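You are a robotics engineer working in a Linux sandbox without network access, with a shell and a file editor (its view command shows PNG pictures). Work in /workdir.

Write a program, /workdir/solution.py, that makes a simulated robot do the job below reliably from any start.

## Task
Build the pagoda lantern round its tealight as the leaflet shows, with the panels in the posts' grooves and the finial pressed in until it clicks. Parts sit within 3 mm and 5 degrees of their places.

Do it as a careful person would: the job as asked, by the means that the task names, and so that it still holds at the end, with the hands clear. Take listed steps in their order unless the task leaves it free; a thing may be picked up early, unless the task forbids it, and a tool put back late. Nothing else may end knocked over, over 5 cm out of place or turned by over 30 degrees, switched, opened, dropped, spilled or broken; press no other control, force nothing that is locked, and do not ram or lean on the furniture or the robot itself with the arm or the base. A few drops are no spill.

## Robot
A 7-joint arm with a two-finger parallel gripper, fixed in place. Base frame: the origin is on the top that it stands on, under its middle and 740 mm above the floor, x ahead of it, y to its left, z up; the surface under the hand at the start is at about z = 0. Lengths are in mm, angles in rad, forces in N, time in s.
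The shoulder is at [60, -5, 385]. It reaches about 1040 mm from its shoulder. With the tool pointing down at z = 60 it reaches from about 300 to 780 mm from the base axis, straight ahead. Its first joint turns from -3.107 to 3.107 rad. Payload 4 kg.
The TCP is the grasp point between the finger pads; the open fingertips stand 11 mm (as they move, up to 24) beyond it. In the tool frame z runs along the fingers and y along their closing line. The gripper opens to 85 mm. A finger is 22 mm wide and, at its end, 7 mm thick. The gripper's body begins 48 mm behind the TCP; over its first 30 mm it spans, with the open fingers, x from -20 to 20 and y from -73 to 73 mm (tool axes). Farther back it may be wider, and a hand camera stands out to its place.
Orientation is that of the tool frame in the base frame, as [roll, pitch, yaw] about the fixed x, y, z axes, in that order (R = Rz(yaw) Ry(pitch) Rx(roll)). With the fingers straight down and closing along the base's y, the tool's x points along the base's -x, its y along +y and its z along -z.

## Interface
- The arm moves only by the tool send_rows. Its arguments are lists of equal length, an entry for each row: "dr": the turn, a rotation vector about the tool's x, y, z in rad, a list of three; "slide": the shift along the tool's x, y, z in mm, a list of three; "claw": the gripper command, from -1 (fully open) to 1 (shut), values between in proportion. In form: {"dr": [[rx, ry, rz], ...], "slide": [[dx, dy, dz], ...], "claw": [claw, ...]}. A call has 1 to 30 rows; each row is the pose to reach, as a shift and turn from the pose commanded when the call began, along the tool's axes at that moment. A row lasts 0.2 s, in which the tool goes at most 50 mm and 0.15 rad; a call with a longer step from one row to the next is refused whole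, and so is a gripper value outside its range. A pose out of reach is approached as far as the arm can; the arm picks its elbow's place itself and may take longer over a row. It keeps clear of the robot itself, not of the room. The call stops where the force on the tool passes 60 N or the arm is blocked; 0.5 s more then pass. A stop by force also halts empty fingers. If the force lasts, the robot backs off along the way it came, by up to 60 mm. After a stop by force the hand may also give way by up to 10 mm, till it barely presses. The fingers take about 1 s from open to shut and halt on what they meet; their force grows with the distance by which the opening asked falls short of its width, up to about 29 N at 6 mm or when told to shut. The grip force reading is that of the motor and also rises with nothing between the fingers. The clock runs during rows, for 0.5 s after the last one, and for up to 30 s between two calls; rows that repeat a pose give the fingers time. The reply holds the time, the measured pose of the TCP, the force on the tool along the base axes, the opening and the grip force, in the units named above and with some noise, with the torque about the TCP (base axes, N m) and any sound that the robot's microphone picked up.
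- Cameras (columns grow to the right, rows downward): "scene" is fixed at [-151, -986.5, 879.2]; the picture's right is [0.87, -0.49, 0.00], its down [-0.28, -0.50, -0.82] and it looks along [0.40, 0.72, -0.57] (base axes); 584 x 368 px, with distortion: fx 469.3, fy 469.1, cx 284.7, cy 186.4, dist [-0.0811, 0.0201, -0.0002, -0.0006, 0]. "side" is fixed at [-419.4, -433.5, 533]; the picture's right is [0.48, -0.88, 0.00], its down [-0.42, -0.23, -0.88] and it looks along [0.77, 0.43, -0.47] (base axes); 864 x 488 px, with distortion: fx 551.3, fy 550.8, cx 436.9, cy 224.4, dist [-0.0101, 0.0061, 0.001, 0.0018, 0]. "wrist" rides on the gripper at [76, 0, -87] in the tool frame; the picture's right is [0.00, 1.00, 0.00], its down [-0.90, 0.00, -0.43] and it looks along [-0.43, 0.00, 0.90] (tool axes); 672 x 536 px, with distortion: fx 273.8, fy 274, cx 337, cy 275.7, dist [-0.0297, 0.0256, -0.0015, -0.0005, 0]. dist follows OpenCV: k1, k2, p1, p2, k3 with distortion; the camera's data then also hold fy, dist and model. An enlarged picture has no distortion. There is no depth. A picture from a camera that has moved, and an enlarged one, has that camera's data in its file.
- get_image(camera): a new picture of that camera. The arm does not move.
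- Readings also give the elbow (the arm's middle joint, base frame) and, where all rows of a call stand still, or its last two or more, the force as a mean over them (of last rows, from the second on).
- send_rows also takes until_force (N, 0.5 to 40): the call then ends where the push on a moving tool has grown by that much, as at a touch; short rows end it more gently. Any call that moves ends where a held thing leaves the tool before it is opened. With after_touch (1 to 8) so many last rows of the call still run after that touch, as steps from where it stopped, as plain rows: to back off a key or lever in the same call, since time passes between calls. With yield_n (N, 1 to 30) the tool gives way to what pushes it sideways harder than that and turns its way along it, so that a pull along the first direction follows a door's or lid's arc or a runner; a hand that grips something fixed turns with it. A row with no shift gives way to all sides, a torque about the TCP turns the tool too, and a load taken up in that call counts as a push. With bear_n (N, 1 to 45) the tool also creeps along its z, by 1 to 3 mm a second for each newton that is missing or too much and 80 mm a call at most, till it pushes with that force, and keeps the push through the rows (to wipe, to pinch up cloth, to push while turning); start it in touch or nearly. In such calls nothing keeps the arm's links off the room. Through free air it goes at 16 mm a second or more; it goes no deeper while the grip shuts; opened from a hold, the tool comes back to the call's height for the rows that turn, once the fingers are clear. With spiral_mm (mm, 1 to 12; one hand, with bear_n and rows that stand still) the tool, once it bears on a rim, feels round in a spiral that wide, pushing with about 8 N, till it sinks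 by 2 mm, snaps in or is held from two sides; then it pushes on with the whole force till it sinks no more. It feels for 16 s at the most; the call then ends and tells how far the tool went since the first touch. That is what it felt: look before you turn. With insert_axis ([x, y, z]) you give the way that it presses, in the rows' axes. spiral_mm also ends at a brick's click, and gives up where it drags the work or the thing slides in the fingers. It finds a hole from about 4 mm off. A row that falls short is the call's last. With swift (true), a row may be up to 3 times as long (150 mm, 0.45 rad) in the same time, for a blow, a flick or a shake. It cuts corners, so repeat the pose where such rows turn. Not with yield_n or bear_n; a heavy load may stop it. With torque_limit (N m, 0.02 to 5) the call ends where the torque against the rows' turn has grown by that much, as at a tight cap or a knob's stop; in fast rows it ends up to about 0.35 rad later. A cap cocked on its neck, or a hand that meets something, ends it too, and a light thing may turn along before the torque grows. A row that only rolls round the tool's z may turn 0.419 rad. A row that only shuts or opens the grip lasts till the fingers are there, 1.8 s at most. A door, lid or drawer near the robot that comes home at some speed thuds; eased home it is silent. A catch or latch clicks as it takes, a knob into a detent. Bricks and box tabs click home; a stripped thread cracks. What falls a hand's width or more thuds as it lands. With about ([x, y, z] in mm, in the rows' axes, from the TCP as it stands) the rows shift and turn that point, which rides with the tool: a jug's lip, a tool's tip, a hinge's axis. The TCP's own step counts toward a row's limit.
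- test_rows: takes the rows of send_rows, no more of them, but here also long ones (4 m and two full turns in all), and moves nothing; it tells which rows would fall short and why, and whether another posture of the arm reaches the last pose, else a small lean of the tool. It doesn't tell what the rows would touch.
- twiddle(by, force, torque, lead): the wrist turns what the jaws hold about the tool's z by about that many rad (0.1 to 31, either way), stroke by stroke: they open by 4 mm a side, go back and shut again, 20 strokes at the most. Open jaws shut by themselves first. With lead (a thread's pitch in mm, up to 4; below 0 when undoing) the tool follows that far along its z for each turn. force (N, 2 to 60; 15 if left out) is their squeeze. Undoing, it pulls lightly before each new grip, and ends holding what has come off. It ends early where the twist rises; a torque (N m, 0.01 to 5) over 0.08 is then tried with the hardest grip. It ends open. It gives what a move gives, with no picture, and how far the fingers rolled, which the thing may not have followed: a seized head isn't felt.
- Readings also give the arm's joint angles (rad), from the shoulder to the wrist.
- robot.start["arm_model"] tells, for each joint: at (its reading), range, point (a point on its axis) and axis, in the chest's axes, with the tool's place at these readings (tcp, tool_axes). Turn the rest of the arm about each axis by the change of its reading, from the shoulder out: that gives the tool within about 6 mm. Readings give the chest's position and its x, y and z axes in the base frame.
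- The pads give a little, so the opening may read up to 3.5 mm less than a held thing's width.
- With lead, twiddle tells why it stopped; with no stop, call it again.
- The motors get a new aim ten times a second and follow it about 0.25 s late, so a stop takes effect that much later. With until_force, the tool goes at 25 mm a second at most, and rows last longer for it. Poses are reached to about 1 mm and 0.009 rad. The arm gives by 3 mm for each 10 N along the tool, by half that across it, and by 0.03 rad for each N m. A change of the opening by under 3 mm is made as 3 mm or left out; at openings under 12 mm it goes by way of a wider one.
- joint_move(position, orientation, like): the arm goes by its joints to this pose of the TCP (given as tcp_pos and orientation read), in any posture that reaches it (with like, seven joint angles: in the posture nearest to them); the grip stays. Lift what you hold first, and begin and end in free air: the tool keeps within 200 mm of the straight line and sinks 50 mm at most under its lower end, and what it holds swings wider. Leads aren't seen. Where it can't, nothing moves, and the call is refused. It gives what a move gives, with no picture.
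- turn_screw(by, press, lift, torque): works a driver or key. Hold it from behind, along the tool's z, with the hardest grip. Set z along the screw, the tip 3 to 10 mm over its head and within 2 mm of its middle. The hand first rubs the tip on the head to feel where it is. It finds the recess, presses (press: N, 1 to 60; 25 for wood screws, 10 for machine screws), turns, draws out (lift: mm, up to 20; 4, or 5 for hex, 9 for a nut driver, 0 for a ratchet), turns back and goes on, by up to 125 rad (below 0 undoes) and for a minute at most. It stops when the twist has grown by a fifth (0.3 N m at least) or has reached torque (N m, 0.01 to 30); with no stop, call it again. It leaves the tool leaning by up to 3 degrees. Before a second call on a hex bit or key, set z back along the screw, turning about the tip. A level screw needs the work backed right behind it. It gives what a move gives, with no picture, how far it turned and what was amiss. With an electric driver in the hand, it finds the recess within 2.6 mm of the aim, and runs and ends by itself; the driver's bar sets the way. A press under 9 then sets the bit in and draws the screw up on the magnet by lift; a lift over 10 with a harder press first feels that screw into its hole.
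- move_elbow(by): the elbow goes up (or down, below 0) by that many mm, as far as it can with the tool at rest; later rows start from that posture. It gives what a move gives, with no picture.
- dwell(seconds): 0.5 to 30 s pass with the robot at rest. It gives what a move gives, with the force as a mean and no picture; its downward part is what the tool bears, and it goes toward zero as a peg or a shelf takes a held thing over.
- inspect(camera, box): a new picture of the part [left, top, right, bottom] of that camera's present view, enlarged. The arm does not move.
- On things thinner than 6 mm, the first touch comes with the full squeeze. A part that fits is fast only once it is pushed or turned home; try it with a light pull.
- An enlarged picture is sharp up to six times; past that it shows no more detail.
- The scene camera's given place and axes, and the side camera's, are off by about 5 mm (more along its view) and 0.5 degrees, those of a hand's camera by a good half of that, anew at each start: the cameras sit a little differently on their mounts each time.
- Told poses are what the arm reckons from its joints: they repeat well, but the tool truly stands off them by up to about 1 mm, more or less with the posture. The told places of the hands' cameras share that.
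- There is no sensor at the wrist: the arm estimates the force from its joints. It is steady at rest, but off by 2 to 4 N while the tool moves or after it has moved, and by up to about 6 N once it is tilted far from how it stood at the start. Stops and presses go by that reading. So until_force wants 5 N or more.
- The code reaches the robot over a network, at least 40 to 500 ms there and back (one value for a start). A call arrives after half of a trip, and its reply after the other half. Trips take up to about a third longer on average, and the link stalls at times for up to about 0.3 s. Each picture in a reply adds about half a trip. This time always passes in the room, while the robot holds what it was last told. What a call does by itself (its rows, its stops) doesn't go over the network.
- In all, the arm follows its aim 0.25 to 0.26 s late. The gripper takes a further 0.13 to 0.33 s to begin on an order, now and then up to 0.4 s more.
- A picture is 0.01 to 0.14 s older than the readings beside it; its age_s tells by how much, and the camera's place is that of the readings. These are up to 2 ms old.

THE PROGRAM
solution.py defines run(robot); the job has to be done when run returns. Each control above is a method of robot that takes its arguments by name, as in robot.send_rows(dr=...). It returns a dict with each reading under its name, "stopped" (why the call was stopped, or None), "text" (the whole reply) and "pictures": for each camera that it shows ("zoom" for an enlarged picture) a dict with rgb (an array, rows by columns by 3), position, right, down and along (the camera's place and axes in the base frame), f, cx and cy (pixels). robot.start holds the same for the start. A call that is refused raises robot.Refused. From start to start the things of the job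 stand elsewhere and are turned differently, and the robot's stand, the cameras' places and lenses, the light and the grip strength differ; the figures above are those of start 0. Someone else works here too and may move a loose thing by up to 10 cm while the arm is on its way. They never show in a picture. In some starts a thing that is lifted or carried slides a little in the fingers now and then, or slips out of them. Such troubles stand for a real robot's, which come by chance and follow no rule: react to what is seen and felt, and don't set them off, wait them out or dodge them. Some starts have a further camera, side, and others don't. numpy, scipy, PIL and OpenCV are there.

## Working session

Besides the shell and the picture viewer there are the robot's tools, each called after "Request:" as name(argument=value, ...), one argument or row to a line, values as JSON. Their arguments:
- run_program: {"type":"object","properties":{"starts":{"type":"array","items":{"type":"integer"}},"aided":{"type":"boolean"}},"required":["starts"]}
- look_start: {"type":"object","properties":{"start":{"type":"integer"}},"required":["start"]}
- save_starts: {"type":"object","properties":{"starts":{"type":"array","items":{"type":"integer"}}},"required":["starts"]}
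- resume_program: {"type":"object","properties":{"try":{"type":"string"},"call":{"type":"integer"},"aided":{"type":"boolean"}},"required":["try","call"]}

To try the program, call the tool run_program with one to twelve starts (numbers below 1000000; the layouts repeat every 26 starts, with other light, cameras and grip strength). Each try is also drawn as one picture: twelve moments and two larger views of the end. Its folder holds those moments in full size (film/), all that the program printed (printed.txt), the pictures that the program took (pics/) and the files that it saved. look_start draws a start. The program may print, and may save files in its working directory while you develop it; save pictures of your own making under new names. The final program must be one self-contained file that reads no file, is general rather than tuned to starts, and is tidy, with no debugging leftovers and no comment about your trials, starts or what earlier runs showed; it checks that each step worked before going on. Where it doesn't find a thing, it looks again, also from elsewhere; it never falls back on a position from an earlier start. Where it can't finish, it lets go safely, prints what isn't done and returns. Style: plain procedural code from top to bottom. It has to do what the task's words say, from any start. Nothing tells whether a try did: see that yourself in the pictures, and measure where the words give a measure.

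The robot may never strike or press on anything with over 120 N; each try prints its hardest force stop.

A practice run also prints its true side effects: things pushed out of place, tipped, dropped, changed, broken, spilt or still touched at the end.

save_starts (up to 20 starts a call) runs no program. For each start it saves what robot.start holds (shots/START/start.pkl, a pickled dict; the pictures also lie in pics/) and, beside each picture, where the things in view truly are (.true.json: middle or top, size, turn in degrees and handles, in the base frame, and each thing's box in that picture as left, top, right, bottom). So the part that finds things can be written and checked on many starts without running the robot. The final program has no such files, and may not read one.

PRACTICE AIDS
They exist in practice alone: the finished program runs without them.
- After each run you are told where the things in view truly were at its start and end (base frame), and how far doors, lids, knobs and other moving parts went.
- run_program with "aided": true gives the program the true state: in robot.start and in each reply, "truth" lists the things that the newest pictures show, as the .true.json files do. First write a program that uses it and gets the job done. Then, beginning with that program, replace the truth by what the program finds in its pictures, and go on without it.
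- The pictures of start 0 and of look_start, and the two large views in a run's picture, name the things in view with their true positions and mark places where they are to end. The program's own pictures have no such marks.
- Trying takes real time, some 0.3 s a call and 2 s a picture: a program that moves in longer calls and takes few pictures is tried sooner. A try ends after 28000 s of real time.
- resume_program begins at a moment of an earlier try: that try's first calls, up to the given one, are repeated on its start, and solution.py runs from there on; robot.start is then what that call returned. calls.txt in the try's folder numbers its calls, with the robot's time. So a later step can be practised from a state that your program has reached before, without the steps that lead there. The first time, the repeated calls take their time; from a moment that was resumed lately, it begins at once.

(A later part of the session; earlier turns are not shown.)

```bash
cd /workdir; cat dev/src/50_arm.py
```

```text
# ---------------------------------------------------------------- the arm

SHOULDER, UPPER_ARM, FOREARM, HAND = np.array([60.0, 0.0, 385.0]), 421.0, 314.0, 309.5
FLIP, FINGER_BALLS = np.diag([1.0, -1.0, -1.0]), 32


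def posture(hands):
    """Joint angles in rad with the elbow up, the wrist's distance from the shoulder, and the elbow."""
    wrist = hands[:, :3, 3] - HAND * hands[:, :3, 2] - SHOULDER
    span = norm(wrist)
    d = np.clip(span, 150, UPPER_ARM + FOREARM - 1)
    q = np.zeros((len(hands), 7))
    q[:, 0] = np.arctan2(wrist[:, 1], wrist[:, 0])
    q[:, 3] = np.arccos((d * d - UPPER_ARM ** 2 - FOREARM ** 2) / (2 * UPPER_ARM * FOREARM))
    q[:, 1] = np.arccos(wrist[:, 2] / span) - np.arcsin(FOREARM * np.sin(q[:, 3]) / d)
    M = Rotation.from_euler('yz', np.c_[q[:, 1] + q[:, 3], q[:, 0]]).inv().as_matrix() @ hands[:, :3, :3]
    q[:, 4] = -np.arctan2(M[:, 1, 2], M[:, 0, 2])
    q[:, 5] = np.arccos(np.clip(M[:, 2, 2], -1, 1))
    q[:, 6] = -np.arctan2(-M[:, 2, 1], M[:, 2, 0])
    return q, span, SHOULDER + Rotation.from_euler('yz', q[:, [1, 0]]).apply(UPPER_ARM * Z)


def slack(hands):
    """How far these poses are from the arm's limits, in mm or about that; below 0 is out of reach."""
    q, span, elbow = posture(hands)
    angles = np.min([2.0 - q[:, 5], q[:, 5] - 0.2, 2.9 - np.abs(q[:, 6]), 2.3 - np.abs(q[:, 4]), 2.1 - np.abs(q[:, 0]),
                     2 * (q[:, 1] - 0.08)], axis=0)
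    upper_arm = SHOULDER + np.linspace(0.2, 1, 9)[:, None, None] * (elbow - SHOULDER)
    pole = norm(upper_arm[..., :2] - POLE[:2]).min(axis=0) - POLE[3] - 52
    return np.min([span - 255, 728 - span, 100 * angles, pole], axis=0)


def hand_balls(gap):
    """The hand as balls (x, y, z, radius) in the tool's frame; the fingers' ends come first."""
    tip, inner = fingertip(gap), gap / 2
    balls = [(x, s * (inner + 3.7), tip - z, 3.7) for s in (1, -1) for x in (-7.6, 0, 7.6) for z in (3.4, 13, 23, 33)]
    balls += [(x, s * (inner + 8), tip - z, 6) for s in (1, -1) for x in (-4, 4) for z in (14, 27)]
    for s in (1, -1):
        balls += [(x, s * (inner + y), tip - z, 11) for x in (-9, 9) for y, z in ((11, 46), (21, 50))]
        balls += [(0, s * min(inner + 28, 54), -52, 21), (0, s * 50, -78, 22), (62, s * 25, -150, 26)]
    balls += [(0, 0, -68, 21), (0, 0, -105, 43), (80, 0, -100, 23), (52, 0, -112, 20), (-42, 0, -110, 20)]
    return np.array(balls + [(0, 0, z, 48) for z in (-145, -190, -235, -275, -HAND)])


def part_balls(name, grip):
    """A held part as small balls along the edges of its hull, in the tool's frame."""
    points = []
    for box in hull(name):
        axes = [np.linspace(-half, half, 2 + int(half / 16)) for half in box[3:]]
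        grid = np.stack(np.meshgrid(*axes), axis=-1).reshape(-1, 3)
        points.append(box[:3] + grid[(np.abs(grid) > box[3:] - 0.01).sum(axis=1) >= 2])
    points = apply(grip, np.vstack(points))
    return np.c_[points, np.zeros(len(points))]


def clearance(hands, balls, skip=()):
    """The least room of the hand's balls and the forearm at each of these poses."""
    elbow = posture(hands)[2]
    wrist = hands[:, :3, 3] - HAND * hands[:, :3, 2]
    points = balls[:, :3] @ hands[:, :3, :3].transpose(0, 2, 1) + hands[:, None, :3, 3]
    along = (elbow - SHOULDER)[:, None] / UPPER_ARM
    nearest = SHOULDER + along * np.clip(((points - SHOULDER) * along).sum(axis=2), 0, UPPER_ARM)[..., None]
    own = (norm(points - nearest) - balls[:, 3] - 55).min(axis=1)
    forearm = wrist[:, None] + np.linspace(0.2, 1, 5)[:, None] * (elbow - wrist)[:, None]
    room = room_at(np.concatenate([points, forearm], axis=1), np.r_[balls[:, 3], np.full(5, 50.0)], skip)
    return np.minimum(room.min(axis=1), own)


def tool_axes(angles):
    """The tool's axes at these joint angles, which are told more finely than its orientation."""
    model, R = S['model'], Rotation.identity()
    for axis, now, then in zip(model['axis'], angles, model['at']):
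        R = R * Rotation.from_rotvec(np.array(axis) * (now - then))
    return (R * Rotation.from_matrix(np.array(model['tool_axes']).T)).as_matrix()


def steer():
    """Draw the reckoned aim of the arm toward the hand: a little within the joints' play, else wholly."""
    d = untwist(inv(S['aim']) @ S['hand'])
    gains = 0.25 + 0.75 * np.array([step_up(norm(d[:3]), 0.9, 1.6), step_up(norm(d[3:]), 0.007, 0.014)])
    S['aim'] = S['aim'] @ twist(d * np.repeat(gains, 3))


def note(reply, passed=None):
    """Take in the readings after a move through these poses. Gives the reason if it was stopped."""
    S['hand'] = pose(*reply['tcp_pos'])
    S['hand'][:3, :3] = tool_axes(reply['joint angles'])
    S['gap'], S['reply'] = reply['finger_gap'], reply
    S['clicked'] |= any(sound in str(reply.get('heard')) for sound in ('snap', 'click'))
    if passed is None:
        S['aim'] = S['hand']
    elif reply['stopped']:
        passed = np.concatenate([line(a, b, 0.5, 0.01) for a, b in zip([S['aim']] + passed, passed)])
        S['aim'] = passed[norm(passed[:, :3, 3] - S['hand'][:3, 3]).argmin()]
    else:
        S['aim'] = passed[-1]
    steer()
    return reply['stopped']


def follow(hands, **options):
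    """Move through poses that lie a row apart and come to rest. Gives the reason if the move was stopped."""
    hands = list(hands) + [hands[-1]] * 3
    while hands:
        hands[:1] = line(S['aim'], hands[0], 45, 0.14)
        rows = np.array([untwist(inv(S['aim']) @ T) for T in hands[:30]])
        count = int(np.argmax(np.r_[norm(rows[:, 3:]) > 2.6, True]))
        reply = S['robot'].send_rows(dr=rows[:count, 3:].tolist(), slide=rows[:count, :3].tolist(),
                                     claw=[S['claw']] * count, **options)
        if note(reply, hands[:count]):
            return reply['stopped']
        hands = hands[count:]
    return None


def line(start, end, step=30.0, turn=0.12):
    d = untwist(inv(start) @ end)
    count = int(max(1, np.ceil(norm(d[:3]) / step), np.ceil(norm(d[3:]) / turn)))
    return np.array([start @ twist(d * (k + 1) / count) for k in range(count)])


def go(end, step=30.0, **options):
    return follow(line(S['aim'], end, step), **options)


def set_gap(gap):
    S['claw'] = float(np.clip(1 - gap / 42.5, -1, 1))
    follow([S['aim']])


def polar(T):
    """A pose as bearing and distance from the shoulder, height, two tilts and a spin."""
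    bearing = heading(T[:3, 3] - SHOULDER)
    R = pose(yaw=-bearing)[:3, :3] @ T[:3, :3] @ FLIP
    axis = np.cross(Z, R[:, 2])
    swing = axis / (norm(axis) + 1e-12) * tilt(R)
    spin = heading(Rotation.from_rotvec(-swing, degrees=True).apply(R[:, 0]))
    return np.array([bearing, norm(T[:2, 3] - SHOULDER[:2]), T[2, 3], swing[0], swing[1], spin])


def from_polar(c):
    zero = np.zeros(len(c))
    turn = Rotation.from_rotvec(c[:, :1] * Z, degrees=True)
    hands = np.tile(np.eye(4), (len(c), 1, 1))
    hands[:, :3, :3] = (turn * Rotation.from_rotvec(np.c_[c[:, 3:5], zero], degrees=True)
                        * Rotation.from_rotvec(c[:, 5:] * Z, degrees=True)).as_matrix() @ FLIP
    hands[:, :3, 3] = turn.apply(np.c_[c[:, 1], zero, c[:, 2]]) + SHOULDER * (1, 1, 0)
    return hands


def lifted(c, height, pull, keep):
    """That pose raised to the height, drawn in, with less tilt, and brought within reach."""
    c = np.r_[c[0], c[1] - pull, max(c[2], height), keep * c[3:5], c[5]]
    rise = c[2] + HAND * np.cos(np.radians(norm(c[3:5]))) - SHOULDER[2]
    behind = HAND * np.sin(np.radians(c[4]))
    c[1] = np.clip(c[1] + behind, 290 + 75 * step_up(rise, 150, 330), np.sqrt(705 ** 2 - rise ** 2)) - behind
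    return c


def path_through(stops):
    rows = [stops[0][None]]
    for a, b in zip(stops, stops[1:]):
        d = b - a
        shift = norm(np.r_[np.radians(d[0]) * max(a[1], b[1]), d[1:3]])
        turn = abs(d[0] + d[5]) + np.radians(max(norm(a[3:5]), norm(b[3:5]))) * abs(d[0]) + norm(d[3:5])
        count = int(np.ceil(max(shift / 32, turn / 7, abs(d[0]) / 7, abs(d[5]) / 7)))
        rows.append(a + d * np.arange(1, count + 1)[:, None] / max(count, 1))
    return from_polar(np.vstack(rows))


def route(start, end, balls, skip=()):
    """A path of rows between two poses that keeps clear of everything, or None."""
    a, b = polar(start), polar(end)
    lowest = 150 + (balls[:, 2] + balls[:, 3]).max()
    options = [[a, b]] if norm(start[:3, 3] - end[:3, 3]) < 130 or min(a[2], b[2]) > lowest else []
    for pull, first in ((0, 0), (0, 70), (100, 0), (100, 70), (200, 0), (200, 130), (300, 30)):
        for height in np.arange(lowest, lowest + 190, 45):
            for keep in ((0, 1) if max(norm(a[3:5]), norm(b[3:5])) > 8 else (0,)):
                options.append([a, a + (0, 0, first, 0, 0, 0), lifted(a, max(height, a[2] + first), pull, keep),
                                lifted(b, max(height, b[2] + first), pull, keep), b + (0, 0, first, 0, 0, 0), b])
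    best, best_score = None, -np.inf
    for stops in options:
        hands = path_through(stops)
        limits = slack(hands)
        if limits.min() < min(0, limits[0]) - 1 or np.abs(np.diff(posture(hands)[0], axis=0)).max(initial=0) > 1:
            continue
        fine = np.concatenate([hands, hands[1:]])
        fine[len(hands):, :3, 3] = (hands[1:, :3, 3] + hands[:-1, :3, 3]) / 2
        room = clearance(fine, balls, skip)
        wanted = np.minimum(room[0] + 0.15 * norm(fine[:, :3, 3] - start[:3, 3]),
                            room[len(hands) - 1] + 0.15 * norm(fine[:, :3, 3] - end[:3, 3]))
        score = (room - np.minimum(wanted, 22)).min()
        if score > -3:
            return hands[1:]
        if score > best_score and room.min() > min(2, room[0] - 1):
            best, best_score = hands[1:], score
    return best


def load_balls():
    """The balls of the hand as it is now, with what it holds, and the things that they leave out."""
    held = S['held']
    if held is None:
        return hand_balls(max(S['gap'], 42.5 * (1 - S['claw']))), ()
    return np.vstack([hand_balls(S['gap']), part_balls(held['name'], S['grip'])]), (held,)


def travel(end):
    """Go to a pose by a clear route. False if there is none or the arm did not get there."""
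    hands = route(S['hand'], end, *load_balls())
    if hands is None:
        return False
    return not follow(hands) and norm(S['hand'][:3, 3] - end[:3, 3]) < 10


def straighten():
    """Bring the elbow back up over the hand, which stays where it is."""
    like = posture(S['hand'][None])[0][0]
    if abs(S['reply']['joint angles'][2]) > 0.35:
        try:
            note(S['robot'].joint_move(position=S['reply']['tcp_pos'], orientation=Rotation.from_matrix(S['hand'][:3, :3]).as_euler('xyz').tolist(), like=like.tolist()))
        except S['robot'].Refused:
            pass


def draw_in():
    """From where the hand stands at first, go up and inward and unwind the wrist."""
    here, wrist = polar(S['hand']), np.degrees(S['reply']['joint angles'][6])
    here[5] = wrist + wrap(here[5] - wrist)
    there = np.r_[here[0], 400, max(here[2], 380), 0, 0, np.clip(here[5], -110, 110)]
    follow(path_through([here, there])[1:])
    straighten()
```

```bash
cd /workdir; cat dev/src/70_handle.py dev/src/80_run.py dev/src/89_log.py
```

```text
# ---------------------------------------------------------------- taking parts
# Where a part is pinched: the height of a point on its axis, its width there, and how far below
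# that point the fingertips may go when it stands.

PINCH = {'tealight': (13, 38, 5.5), 'post': (103, 16, 30), 'panel': (86, 3, 30), 'large roof': (49, 54, 7.5),
         'upper storey': (38, 42, 20), 'small roof': (40, 24, 7), 'finial': (FINIAL_BALL, 21.6, 10)}
LEANS = (0, 8, -8, 16, -16, 24, -24, 32, -32, 40, -40, 46, -46, 52, -52, 58, -58)
PAD_POINTS = [(0, inward) for inward in np.arange(11, 4, -0.5)] + [(across, 4.5) for across in range(1, 9)]
SPARE = 10.0
SOFT_GAP = {'tealight': 37.0}  # a thin cup that the full squeeze would dent


def variants(name):
    """The turns that leave a part looking the same."""
    turns = MODELS[name]['turns'] or 16
    return [pose(yaw=360.0 * k / turns) for k in range(turns)]


def backed(hands, distance):
    return hands @ pose(z=-distance)


def grasps(thing):
    """The poses of the hand at which it could pinch the thing, and their leans."""
    height, width, room = PINCH[thing['name']]
    point = apply(thing['pose'], height * Z)
    room = room if tilt(thing['pose']) < 30 else point[2] - 1.5
    hands, leans = [], []
    for variant in variants(thing['name']):
        axis = (thing['pose'] @ variant)[:3, 1]
        for lean in LEANS * bool(abs(axis[2]) < 0.15):
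            sin, cos = np.sin(np.radians(abs(lean))), np.cos(np.radians(lean))
            for across, inward in PAD_POINTS:
                excess = max((11 - across) * sin + inward * cos - room, 0)
                if not excess:
                    break
            hands.append(hand_pose(point + excess * Z, heading(axis) + 90, lean)
                         @ pose(-across * np.sign(lean), 0, inward - fingertip(width)))
            leans.append(lean)
    return np.array(hands).reshape(-1, 4, 4), np.array(leans)


def trouble(hands, width, rise, skip):
    """How awkward it is to work at each of these poses and to leave it; infinite where it can't be done."""
    cost = np.full(len(hands), np.inf)
    stages = [hands, backed(hands, 25), backed(hands, 50), pose(z=rise) @ hands]
    reach = np.min([slack(stage) for stage in stages], axis=0)
    good, balls = reach > 0, hand_balls(width + SPARE)
    if good.any():
        tips = np.vstack([balls[:FINGER_BALLS], hand_balls(width)[:FINGER_BALLS]])
        fingers = np.min([clearance(stage[good], tips, skip) for stage in stages], axis=0)
        body = np.min([clearance(stage[good], balls[FINGER_BALLS:], skip) for stage in stages], axis=0)
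        spin = np.degrees(np.abs(posture(hands[good])[0][:, 6]))
        cost[good] = np.where((fingers > 0.3) & (body > 2), 0.4 * np.maximum(30 - reach[good], 0) + 0.02 * spin
                              + np.maximum(16 - body, 0) + np.maximum(6 - fingers, 0), np.inf)
    return cost


def plan(thing, goals, rise):
    """The best way to bring a thing to one of the goals: the cost, the pose of the hand that takes
    it, and the goal's number. None if there is no way."""
    name, width = thing['name'], PINCH[thing['name']][1]
    picks, leans = grasps(thing)
    if not len(picks):
        return None
    cost = trouble(picks, width, 30, (thing,)) + 0.3 * np.abs(leans)
    for failed in thing.get('failed', ()):
        cost += 25 * (norm((picks[:, :3, :3] - failed[:3, :3]).reshape(-1, 9)) < 0.45)
    picks, cost = picks[cost < np.inf], cost[cost < np.inf]
    if not len(picks):
        log('plan', name, 'no grasp')
        return None
    places = (np.array(goals)[None] @ (inv(thing['pose']) @ picks)[:, None]).reshape(-1, 4, 4)
    slant = np.degrees(np.arccos(np.clip(-places[:, 2, 2], -1, 1)))
    cost = np.repeat(cost, len(goals)) + trouble(places, width, rise, (thing,)) + 0.3 * slant + 0.3 * np.maximum(slant - 60, 0)
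    best = int(cost.argmin())
    log('plan', name, 'cost', cost[best], 'pick', polar(picks[best // len(goals)]).round(), 'place', polar(places[best]).round())
    return (cost[best], picks[best // len(goals)], best % len(goals)) if cost[best] < np.inf else None


def squared(name, grip):
    """The pose in the hand that a part takes when the pads shut on it."""
    point = apply(grip, PINCH[name][0] * Z)
    axes = [(grip @ variant)[:3, 1] for variant in variants(name)]
    axis = max(axes, key=lambda a: a[1])
    return pose(point[0], 0, point[2]) @ twist(np.r_[0, 0, 0, np.cross(axis, Y)]) @ pose(*-point) @ grip


def pinching(width):
    return max(width - 4, 1.2) < S['gap'] < width + 2 and S['reply']['grasp_force'] > 4


def holding():
    """Whether the part is still between the fingers. One that is not is let out of the reckoning."""
    thing = S['held']
    if thing is not None and not pinching(PINCH[thing['name']][1]):
        log('LOST', thing['name'], desc(S['hand']), 'true', true_of(thing))
        thing['pose'], S['held'] = S['hand'] @ S['grip'], None
    return S['held'] is not None


def lift():
    """Raise the held part straight up till it is clear of what it stood in."""
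    thing = S['held']
    rises = np.array([16, 30, 45, 115])
    hands = np.array([raised(S['aim'], rise) for rise in rises])
    free = clearance(hands, part_balls(thing['name'], S['grip']), (thing,)) > 7
    rise = rises[free.argmax()] if free.any() else 30
    follow(np.concatenate([line(S['aim'], raised(S['aim'], min(rise, 24)), 4), line(raised(S['aim'], min(rise, 24)), raised(S['aim'], rise), 8)]))


def take(thing, pick):
    """Pinch a thing and lift it. Gives 'held', 'gone' if it is not where it was, or 'failed'."""
    name = thing['name']
    width, offset = PINCH[name][1], inv(thing['pose']) @ pick
    top = outline(name, thing['pose'])[:, 2].max()
    lowest = apply(pick, [(x, 0, fingertip(width + SPARE)) for x in (-11, 11)])[:, 2].min()
    back = min((top + 10 - lowest) / -pick[2, 2], 50)
    thing.setdefault('failed', []).append(pick)
    set_gap(width + SPARE)
    if not travel(backed(pick, back)):
        log('NO ROUTE to pick', polar(S['hand']).round())
        return 'failed'
    T, share = measure(thing, snap(outline(name, thing['pose'], 8)), 2, 3)
    log('take', name, desc(T), 'moved', untwist(inv(thing['pose']) @ T)[:3], share, 'true', true_of(thing))
    if share < 0.45:
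        return 'gone'
    thing['pose'] = T
    pick = T @ offset
    go(backed(pick, back))
    stopped = follow(np.concatenate([line(S['aim'], backed(pick, 5), 5), line(backed(pick, 5), pick, 1.7)]), until_force=8)
    if not stopped:
        log('open', S['gap'])
        set_gap(SOFT_GAP.get(name, 0))
        log('gap', S['gap'], S['reply']['grasp_force'], untwist(inv(pick) @ S['hand'])[:3])
        if pinching(width):
            S['held'], S['grip'], thing['failed'] = thing, squared(name, inv(S['hand']) @ T), []
            lift()
            return 'held' if holding() else 'gone'
    log('TAKE FAILED', stopped, untwist(inv(pick) @ S['hand'])[:3])
    set_gap(width + SPARE)
    go(backed(pick, back), 10)
    return 'failed'


# ---------------------------------------------------------------- putting parts in place

DITHER = [(0, 0), (0, 0), (0.7, 0), (-0.7, 0), (0, 0.7), (0, -0.7), (1.5, 0), (-1.5, 0)]


def see_held(pic):
    """Measure how the held part sits in the fingers. Gives the share of its edges that were found."""
    thing = S['held']
    name, expected = thing['name'], S['hand'] @ S['grip']
    frame = pose(*apply(expected, PINCH[name][0] * Z), heading(S['hand'][:3, 1]) - 90)
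    squeezed = S['hand'] @ np.diag([1, min(S['gap'] / PINCH[name][1], 1), 1, 1]) @ S['grip']
    fits = []
    for spread in ((0.6, 0.3, 3, 0.3, 1.5, 0.4), (3, 0.5, 8, 0.5, 7, 1)):
        if not fits or fits[0][1] < 0.65:
            fits.append(fit([pic], name, squeezed, frame, spread, in_the_way(thing)))
    T, share, _ = max(fits, key=lambda found: found[1])
    T = T @ inv(squeezed) @ expected
    d = untwist(inv(frame) @ T @ inv(expected) @ frame)
    log('held', name, d[:3], np.degrees(d[3:]), share)
    if share > 0.45:
        S['grip'], thing['pose'] = inv(S['hand']) @ T, T
    return share


def move_lantern(base, T):
    """Take it that this part of the lantern stands at T, and the rest of the lantern with it."""
    change = T @ inv(base['pose'])
    for thing in S['things']:
        if thing.get('built'):
            thing['pose'] = change @ thing['pose']


def see_base(pic, base):
    """Measure the part of the lantern that takes the next one. False if it is not where it was."""
    T, share = measure(base, pic, 1.5, 1.0)
    log('base', base['name'], desc(T), untwist(inv(base['pose']) @ T)[:3], share)
    if share > 0.45:
        move_lantern(base, T)
    return share > 0.45


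def find_lantern():
    """Look for the lantern from above, as it may have been moved."""
    top = (built('large roof') or built('plinth'))[0]
    standing = [thing for thing in S['things'] if thing.get('built')]
    for spin in (0, 80, -80):
        if look_down_on(middle(top), 330, spin):
            pic = snap()
            everything, S['things'] = S['things'], [thing for thing in S['things'] if not thing.get('built')]
            poses = [T for _, T in guesses([pic], top['name'], 3, middle(top), 160, top['pose'][2, 3])]
            S['things'] = everything
            for T in [top['pose']] + poses:
                T = min((T @ variant for variant in variants(top['name'])), key=lambda V: norm(untwist(inv(top['pose']) @ V)[3:]))
                T, share = measure(dict(name=top['name'], pose=T), snap(outline(top['name'], T, 14)), 4, 6, (0,), standing)
                log('lantern', desc(T), share)
                if share > 0.55:
                    move_lantern(top, T)
                    return True
    return False


def see_posts(pic):
    for post in built('post'):
        T, share, _ = fit([pic], 'post', post['pose'], post['pose'] @ pose(z=16), (0.3, 0.3, 0.15, 0.5, 0.5, 1.5), in_the_way(post))
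        log('  post top', apply(inv(built('plinth')[0]['pose']) @ T, POST_LENGTH * Z), share)
        if share > 0.6:
            post['pose'] = T


def entry_pose(name, seat):
    """Where a part must be as it enters. The posts' heads lead the panels and the large roof."""
    if name not in ('panel', 'large roof'):
        return seat
    heads = np.array([apply(inv(seat) @ post['pose'], POST_LENGTH * Z)[:2] for post in built('post')])
    if name == 'panel':
        heads = heads[np.abs(heads[:, 1]) < 20]
    due = np.sign(heads) * SOCKET_AT * (1, name != 'panel')
    yaw = (due[:, 0] * heads[:, 1] - due[:, 1] * heads[:, 0]).sum() / (due ** 2).sum()
    return seat @ pose(*heads.mean(axis=0), 0, np.degrees(yaw))


def lower(entry, seat, depth):
    """Line the held part up over its place and lower it till it touches. Gives the height of its
    foot over the seat."""
    out = inv(S['grip'])
    go(raised(entry, depth + 12) @ out, 15)
    follow([raised(entry, depth + height) @ out for height in (9, 7, 5.5, 4.5)], until_force=7)
    e = untwist(inv(entry) @ S['hand'] @ S['grip'])
    log('  lined up', e[:2], np.degrees(e[3:]))
    heights = np.r_[np.arange(depth + 3.5, depth - 3, -0.8), np.arange(depth - 3, 3, -4.8), np.arange(min(3, depth - 3), -4, -1)]
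    way = untwist(inv(entry) @ seat)
    hands = np.array([raised(entry @ twist(way * np.clip(1 - h / depth, 0, 1)), h) @ out for h in heights])
    for force in (6, 12):
        stopped = follow(hands[hands[:, 2, 3] < S['aim'][2, 3]], until_force=force)
        e = untwist(inv(seat) @ S['hand'] @ S['grip'])
        log('  lowered', e[:3], np.degrees(e[3:]), bool(stopped), S['reply']['wrist_force'])
        if not 2 < e[2] < depth - 3 or not holding():
            break
    return e[2]


def let_go():
    thing = S['held']
    thing['pose'], S['held'] = S['hand'] @ S['grip'], None
    set_gap(PINCH[thing['name']][1] + SPARE)
    go(backed(S['aim'], 36), 6)


def seated(thing, seat):
    """Look whether the part that was let go sits in its place: True, False, or None if it is not seen there."""
    name = thing['name']
    for again in (False, True):
        if again and not look_down_on(apply(seat, PINCH[name][0] * Z), 220):
            break
        pic, frame = snap(outline(name, seat, 8)), seat @ pose(z=PINCH[name][0] / 2)
        T, share, _ = fit([pic], name, seat, frame, (0.8, 0.8, 1, 0.8, 0.8, 1), in_the_way(thing))
        if share < 0.7:
            other = fit([pic], name, seat, frame, (3, 3, 5, 6, 6, 4), in_the_way(thing))
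            T, share = other[:2] if other[1] > share + 0.15 else (T, share)
        off = inv(seat) @ T
        log('placed', name, desc(off), share, 'true', true_of(dict(thing, pose=T)))
        if share > 0.5:
            thing['pose'] = T
            return bool(norm(off[:2, 3]) < 2.8 and off[2, 3] < (7 if name == 'finial' else 2.8)
                        and tilt(off) < {'post': 4.5, 'finial': 12}.get(name, 2.5))
    return None


def put(base, local, depth, back, up):
    """Put the held part on its base at that pose in the base's frame; it goes in by depth.
    Gives 'placed', 'gone' if the part is lost, or 'failed'."""
    thing = S['held']
    name = thing['name']
    for dither in DITHER:
        over = raised(base['pose'] @ local, depth + up) @ inv(S['grip'])
        away = np.cross(over[:3, 1], Z)
        there = any(travel(shifted(over, share * back * away)) for share in (1, 0.5, 0) if holding())
        if not holding():
            return 'gone'
        if not there:
            log('NO ROUTE to place', polar(S['hand']).round())
            return 'failed'
        thing['pose'] = S['hand'] @ S['grip']
        pic = snap(np.vstack([outline(name, thing['pose'], 3), outline(base['name'], base['pose'], 3)]))
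        see_held(pic)
        if not see_base(pic, base):
            before = base['pose']
            if not find_lantern():
                return 'failed' if holding() else 'gone'
            if norm(before[:3, 3] - base['pose'][:3, 3]) > 3 or not travel(over):
                continue
        if name in ('panel', 'large roof'):
            see_posts(pic)
        seat = base['pose'] @ local
        entry = shifted(entry_pose(name, seat), dither[0] * away + dither[1] * over[:3, 1])
        S['clicked'] = False
        height = lower(entry, seat, depth)
        if not holding():
            break
        if height < depth - 2.5:
            let_go()
            break
        log('MISSED', name, height)
        go(raised(S['aim'], 10), 3)
    else:
        return 'failed'
    return {True: 'placed', False: 'failed', None: 'gone'}[seated(thing, seat)]


def press_home(finial):
    """Press the finial's tip down with a shut fingertip till it clicks."""
    set_gap(0)
    for _ in range(3):
        if S['clicked']:
            break
        tip = apply(finial['pose'], 48 * Z)
        bearing = heading(tip - SHOULDER)
        hands = [hand_pose(tip, bearing + spin, lean) @ pose(0, 3.5, -fingertip(0))
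                 for lean in (0, 8, -8, 16, -16) for spin in (0, 45, -45, 90, -90, 135, -135)]
        if not first_clear([raised(T, 22) for T in hands], 8):
            return False
        over = inv(finial['pose']) @ raised(S['aim'], -22)
        T, share, _ = fit([snap(outline('finial', finial['pose'], 12))], 'finial', finial['pose'], finial['pose'],
                          (0.8, 0.8, 1, 1.5, 1.5, 0.01), in_the_way(finial))
        log('finial', desc(T), share)
        touch = shifted(finial['pose'] @ over, (apply(T, 48 * Z) - tip) * (share > 0.5))
        go(raised(touch, 6), 5)
        go(raised(touch, -8), 1, until_force=6)
        log('touch', S['hand'][:3, 3] - touch[:3, 3], S['reply']['wrist_force'])
        start = S['aim']
        for depth in np.arange(3, 18, 2.0):
            if S['reply']['wrist_force'][2] > (25 if S['clicked'] else 48) or go(raised(start, -depth), 1):
                break
            log('press', depth, S['hand'][:3, 3] - touch[:3, 3], S['reply']['wrist_force'], S['clicked'])
        go(raised(touch, 22), 4)
    return S['clicked']


# ---------------------------------------------------------------- the job
# A step: the part, what it goes on, its pose there, how deep it goes in, and from how far back
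# and how high over its way in the hand's camera sees both.

POSTS = [pose(yaw=90 * k) @ pose(SOCKET_AT, SOCKET_AT, SOCKET_FLOOR) for k in range(4)]
PANELS = [pose(yaw=90 * k) @ pose(0, SOCKET_AT, PLINTH_TOP) for k in range(4)]
POST_TOP = SOCKET_FLOOR + POST_LENGTH
STEPS = ([('tealight', 'plinth', [pose(z=RECESS_FLOOR)], PLINTH_TOP - RECESS_FLOOR, 0, 22)]
         + [('post', 'plinth', POSTS, PLINTH_TOP - SOCKET_FLOOR, 0, 16)] * 4
         + [('panel', 'plinth', PANELS, POST_TOP - PLINTH_TOP, 15, 35)] * 4
         + [('large roof', 'plinth', [pose(z=POST_TOP - 7)], 7, 70, 25),
            ('upper storey', 'large roof', [pose(z=45)], 9, 10, 22),
            ('small roof', 'upper storey', [pose(z=43)], 7, 55, 20),
            ('finial', 'small roof', [pose(z=35)], 10, 0, 16)])


def begin(robot):
    S.clear()
    S.update(robot=robot, claw=-1.0, held=None, clicked=False, things=[], racks=[], wide=[], filled=np.ones(MAP_CELLS, bool),
             table=np.zeros(MAP_CELLS[:2], bool), model=robot.start['arm_model'])
    S['filled'][box_distance(grid_points(CELL, 80), np.eye(4), np.array(STAND)) < 50] = False
    note(dict(robot.start, **{'joint angles': S['model']['at']}))
    shots = robot.start['pictures']
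    S['mount'] = S['told mount'] = inv(S['hand']) @ camera_pose(shots['wrist'])
    S['lens'] = picture(shots['wrist'], True)
    S['fixed'] = [picture(shots[name], False) for name in shots if name != 'wrist']
    for pic in S['fixed']:
        pic['wood'] = wood_colour(pic)
    map_walls(S['fixed'])
    carve(S['fixed'])
    draw_in()
    S['wood'] = wood_colour(snap())


def find_kit():
    """Find the plinth, set the hand's camera right by it, and find the parts. False if there is no plinth."""
    pics = survey()
    find('plinth', 1, pics)
    for _ in range(4):
        plinth = loose('plinth')
        if plinth and calibrate(plinth[0]):
            plinth[0]['built'] = True
            break
        find_again('plinth', plinth[0]['pose'][:3, 3] if plinth else None)
    else:
        return False
    for name, count in KIT.items():
        if name != 'plinth':
            find(name, count, pics)
    carve(S['fixed'] + S['wide'])
    return True


def look_round(thing):
    """Map what stands near a thing, the wooden holder included."""
    if look_down_on(middle(thing), 300):
        pic = wide_picture()
        if not loose('holder'):
            find('holder', 1, [pic], middle(thing), 150)


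def free_spots(thing):
    """Poses on bare table for a thing that rests as it does now, the nearest first."""
    rest, size = inv(upright(thing['pose']) @ pose(z=-thing['pose'][2, 3])) @ thing['pose'], norm(outline(thing['name'], np.eye(4))[:, :2]).max()
    ground = grid_points(40).reshape(-1, 3)
    ground = ground[(np.abs(norm(ground - SHOULDER * (1, 1, 0)) - 440) < 140) & (ground[:, 0] > 100)]
    rings = [ground + (r * np.cos(a), r * np.sin(a), 18) for r in (0, size / 2 + 15, size + 30) for a in np.arange(8) * np.pi / 4]
    ground = ground[room_at(np.array(rings), np.zeros(len(ground)), (thing,)).min(axis=0) > 12]
    ground = ground[np.argsort(norm(ground - middle(thing)))]
    return [pose(*spot) @ rest for spot in ground]


def set_down(T):
    """Put the held part on the table at that pose. False if it is still held."""
    thing, out = S['held'], inv(S['grip'])
    if travel(raised(T, 30) @ out) and holding():
        see_held(snap(outline(thing['name'], S['hand'] @ S['grip'], 8)))
        out = inv(S['grip'])
        follow([raised(T, h) @ out for h in np.r_[25:5:-5, 5:-5:-1]], until_force=6)
        height = (S['hand'] @ S['grip'])[2, 3] - T[2, 3]
        log('set down', height)
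        if holding() and height < 6:
            let_go()
        elif holding():
            go(raised(S['aim'], 25), 5)
    return not holding()


def shift(thing, goals, rise):
    """Move a thing that can't be brought to its goal as it lies to a spot from which it can."""
    spots = free_spots(thing)
    for spot in spots[:40:4]:
        turned = [pose(*spot[:2, 3], 0, yaw) @ pose(*-spot[:2, 3]) @ spot for yaw in range(0, 360, 30)]
        onward = [(plan(dict(name=thing['name'], pose=T), goals, rise), T) for T in turned]
        onward = [T for _, T in sorted(((way[0], T) for way, T in onward if way), key=lambda p: p[0])[:4]]
        way = plan(thing, onward, 30) if onward else None
        if way:
            outcome = take(thing, way[1])
            if outcome == 'held':
                set_down(onward[way[2]])
            return outcome
    return None


def put_back(thing, T):
    """Set the held part down where it was taken, or on a free spot."""
    for spot in [T] + free_spots(dict(thing, pose=T))[:24:4]:
        if not holding() or set_down(spot):
            break


def build(name, base_name, places, depth, back, up):
    """Take one part of a kind and put it in one of the places that are still empty."""
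    base = built(base_name)[0]
    places = [local for local in places if all(norm((base['pose'] @ local - other['pose'])[:3, 3]) > 15 for other in built(name))]
    options = [local @ variant for local in places for variant in variants(name)]
    thing, looked = None, False
    for _ in range(8):
        if not loose(name) and not find_again(name, None):
            return False
        if name in ('tealight', 'finial') and not looked:
            looked = True
            look_round(loose(name)[0])
        goals = [base['pose'] @ option @ pose(z=3 * (name == 'finial')) for option in options]
        parts = [part for part in loose(name) if part is thing] or loose(name)
        plans = [(plan(part, goals, depth + up), part) for part in parts]
        plans = [(way, part) for way, part in plans if way]
        if not plans and not looked:
            looked = True
            look_round(parts[0])
            look_round(base)
            continue
        if not plans:
            thing = parts[0]
            outcome = shift(thing, goals, depth + up)
            if outcome is None:
                return False
        else:
            (_, pick, number), thing = min(plans, key=lambda p: p[0][0])
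            outcome = take(thing, pick)
        origin = thing['pose']
        if plans and outcome == 'held':
            outcome = put(base, options[number], depth, back, up)
        if outcome == 'placed':
            thing['built'] = True
            return True
        if holding():
            put_back(thing, origin)
            if holding():
                return False
        if outcome == 'gone':
            find_again(name, middle(thing) * (1, 1, 0))
    return False


def withdraw():
    """Take the hand up and away from the lantern."""
    bearing = polar(S['hand'])[0]
    first_clear(from_polar(np.array([(bearing * share, 400, 440, 0, 0, 0) for share in (1, 0.5, 0)])))


def finish(steps):
    for step in steps:
        checkpoint(len([t for t in S['things'] if t.get('built')]))  # dev
        if not build(*step):
            return step[0] + ' not in place'
    checkpoint(len([t for t in S['things'] if t.get('built')]))  # dev
    return None if press_home(built('finial')[0]) else 'finial not heard to click'


def run(robot):
    robot = Counted(robot)  # dev
    begin(robot)
    undone = finish(STEPS) if find_kit() else 'plinth not found'
    withdraw()
    report()  # dev
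    print('Not done: ' + undone if undone else 'The lantern is built and the finial clicked.')


def desc(T):
    return np.r_[T[:3, 3], Rotation.from_matrix(T[:3, :3]).as_euler('xyz', degrees=True)].round(2)


def log(*a):
    import time
    np.set_printoptions(suppress=True, linewidth=200, precision=2)
    print('[%d %.0f %.0f]' % (getattr(S.get('robot'), 'calls', 0), S.get('reply', {}).get('clock', 0), time.process_time()),
          *[round(float(v), 2) if isinstance(v, (float, np.floating)) else v for v in a], file=open('log.txt', 'a'), flush=True)


KNOWN = ('stopped', 'text', 'clock', 'tcp_pos', 'orientation', 'wrist_force', 'ft_torque', 'finger_gap', 'grasp_force', 'joint angles', 'elbow',
         "joints allow a turn about the tool's z of", 'chest position', 'chest axes', 'truth', 'pictures', 'taken', 'mean force', 'stops so far')


def true_of(thing):
    key = thing['name'].split()[-1] if 'roof' not in thing['name'] else thing['name']
    found = [t for t in S.get('truth', []) if key in t['name']]
    if not found:
        return None
    t = min(found, key=lambda t: norm(np.array(t['centre']) - middle(thing)))
    return t['centre'], t['yaw'], t['tilt'], t['foot_top_z']


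class Counted:
    def __init__(self, robot, calls=0):
        self.robot, self.calls, self.start, self.Refused = robot, calls, robot.start, robot.Refused

    def __getattr__(self, name):
        def call(**k):
            r = getattr(self.robot, name)(**k)
            self.calls += 1
            if 'joint angles' in r:
                print(self.calls, name, np.round(r['tcp_pos']), np.round(r['joint angles'], 2), r['finger_gap'], r['grasp_force'], file=open('joints.txt', 'a'))
            if r.get('truth'):
                S['truth'] = r['truth']
            extra = {key: v for key, v in r.items() if key not in KNOWN and not key.startswith('stopped in') and 'times; it' not in key}
            if (r.get('stopped') and 'as much as was asked' not in r['stopped']) or extra:
                log('REPLY', name, r.get('stopped'), extra)
            return r
        return call


def checkpoint(tag):
    import pickle
    slim = lambda p: {k: (v.astype(np.uint8) if k == 'rgb' else v) for k, v in p.items() if k in ('rgb', 'f', 'centre', 'told', 'hand', 'gap', 'wood')}
    state = {k: v for k, v in S.items() if k not in ('robot', 'distance', 'wide', 'fixed', 'lens', 'filled', 'reply')}
    state.update(filled=np.packbits(S['filled']), lens=slim(S['lens']), calls=S['robot'].calls, reply={k: v for k, v in S['reply'].items() if k != 'pictures'})
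    import gzip
    pickle.dump(state, gzip.open('state_%s_%d.pkl.gz' % (tag, S['robot'].calls), 'wb', 1))


def restore(path):
    import pickle, gzip
    S.clear()
    S.update(pickle.load(gzip.open(path, 'rb')))
    S['filled'] = np.unpackbits(S['filled'])[:np.prod(MAP_CELLS)].reshape(MAP_CELLS).astype(bool)
    S['lens']['rgb'] = S['lens']['rgb'].astype(np.float32)
    S['wide'], S['fixed'] = [], []
    S.setdefault('clicked', False)
    carve([])


plain_fit = fit


def fit(pics, name, T, prior, spread, others=(), coarse=True):
    import pickle, sys
    found = plain_fit(pics, name, T, prior, spread, others, coarse)
    if 'robot' in S:
        frames = [sys._getframe(k).f_code.co_name for k in (1, 2, 3, 4)]
        record = dict(pic={k: pics[0][k] for k in ('f', 'centre', 'told', 'hand', 'gap')}, args=(name, T, prior, spread, others, coarse), found=found[:2],
                      frames=frames, mount=S['mount'], wood=S['wood'], calls=S['robot'].calls, true=true_of(dict(name=name, pose=found[0])))
        pickle.dump(record, open('fits.pkl', 'ab'))
    return found


def report():
    import resource
    log('END rss', resource.getrusage(resource.RUSAGE_SELF).ru_maxrss // 1000)
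```

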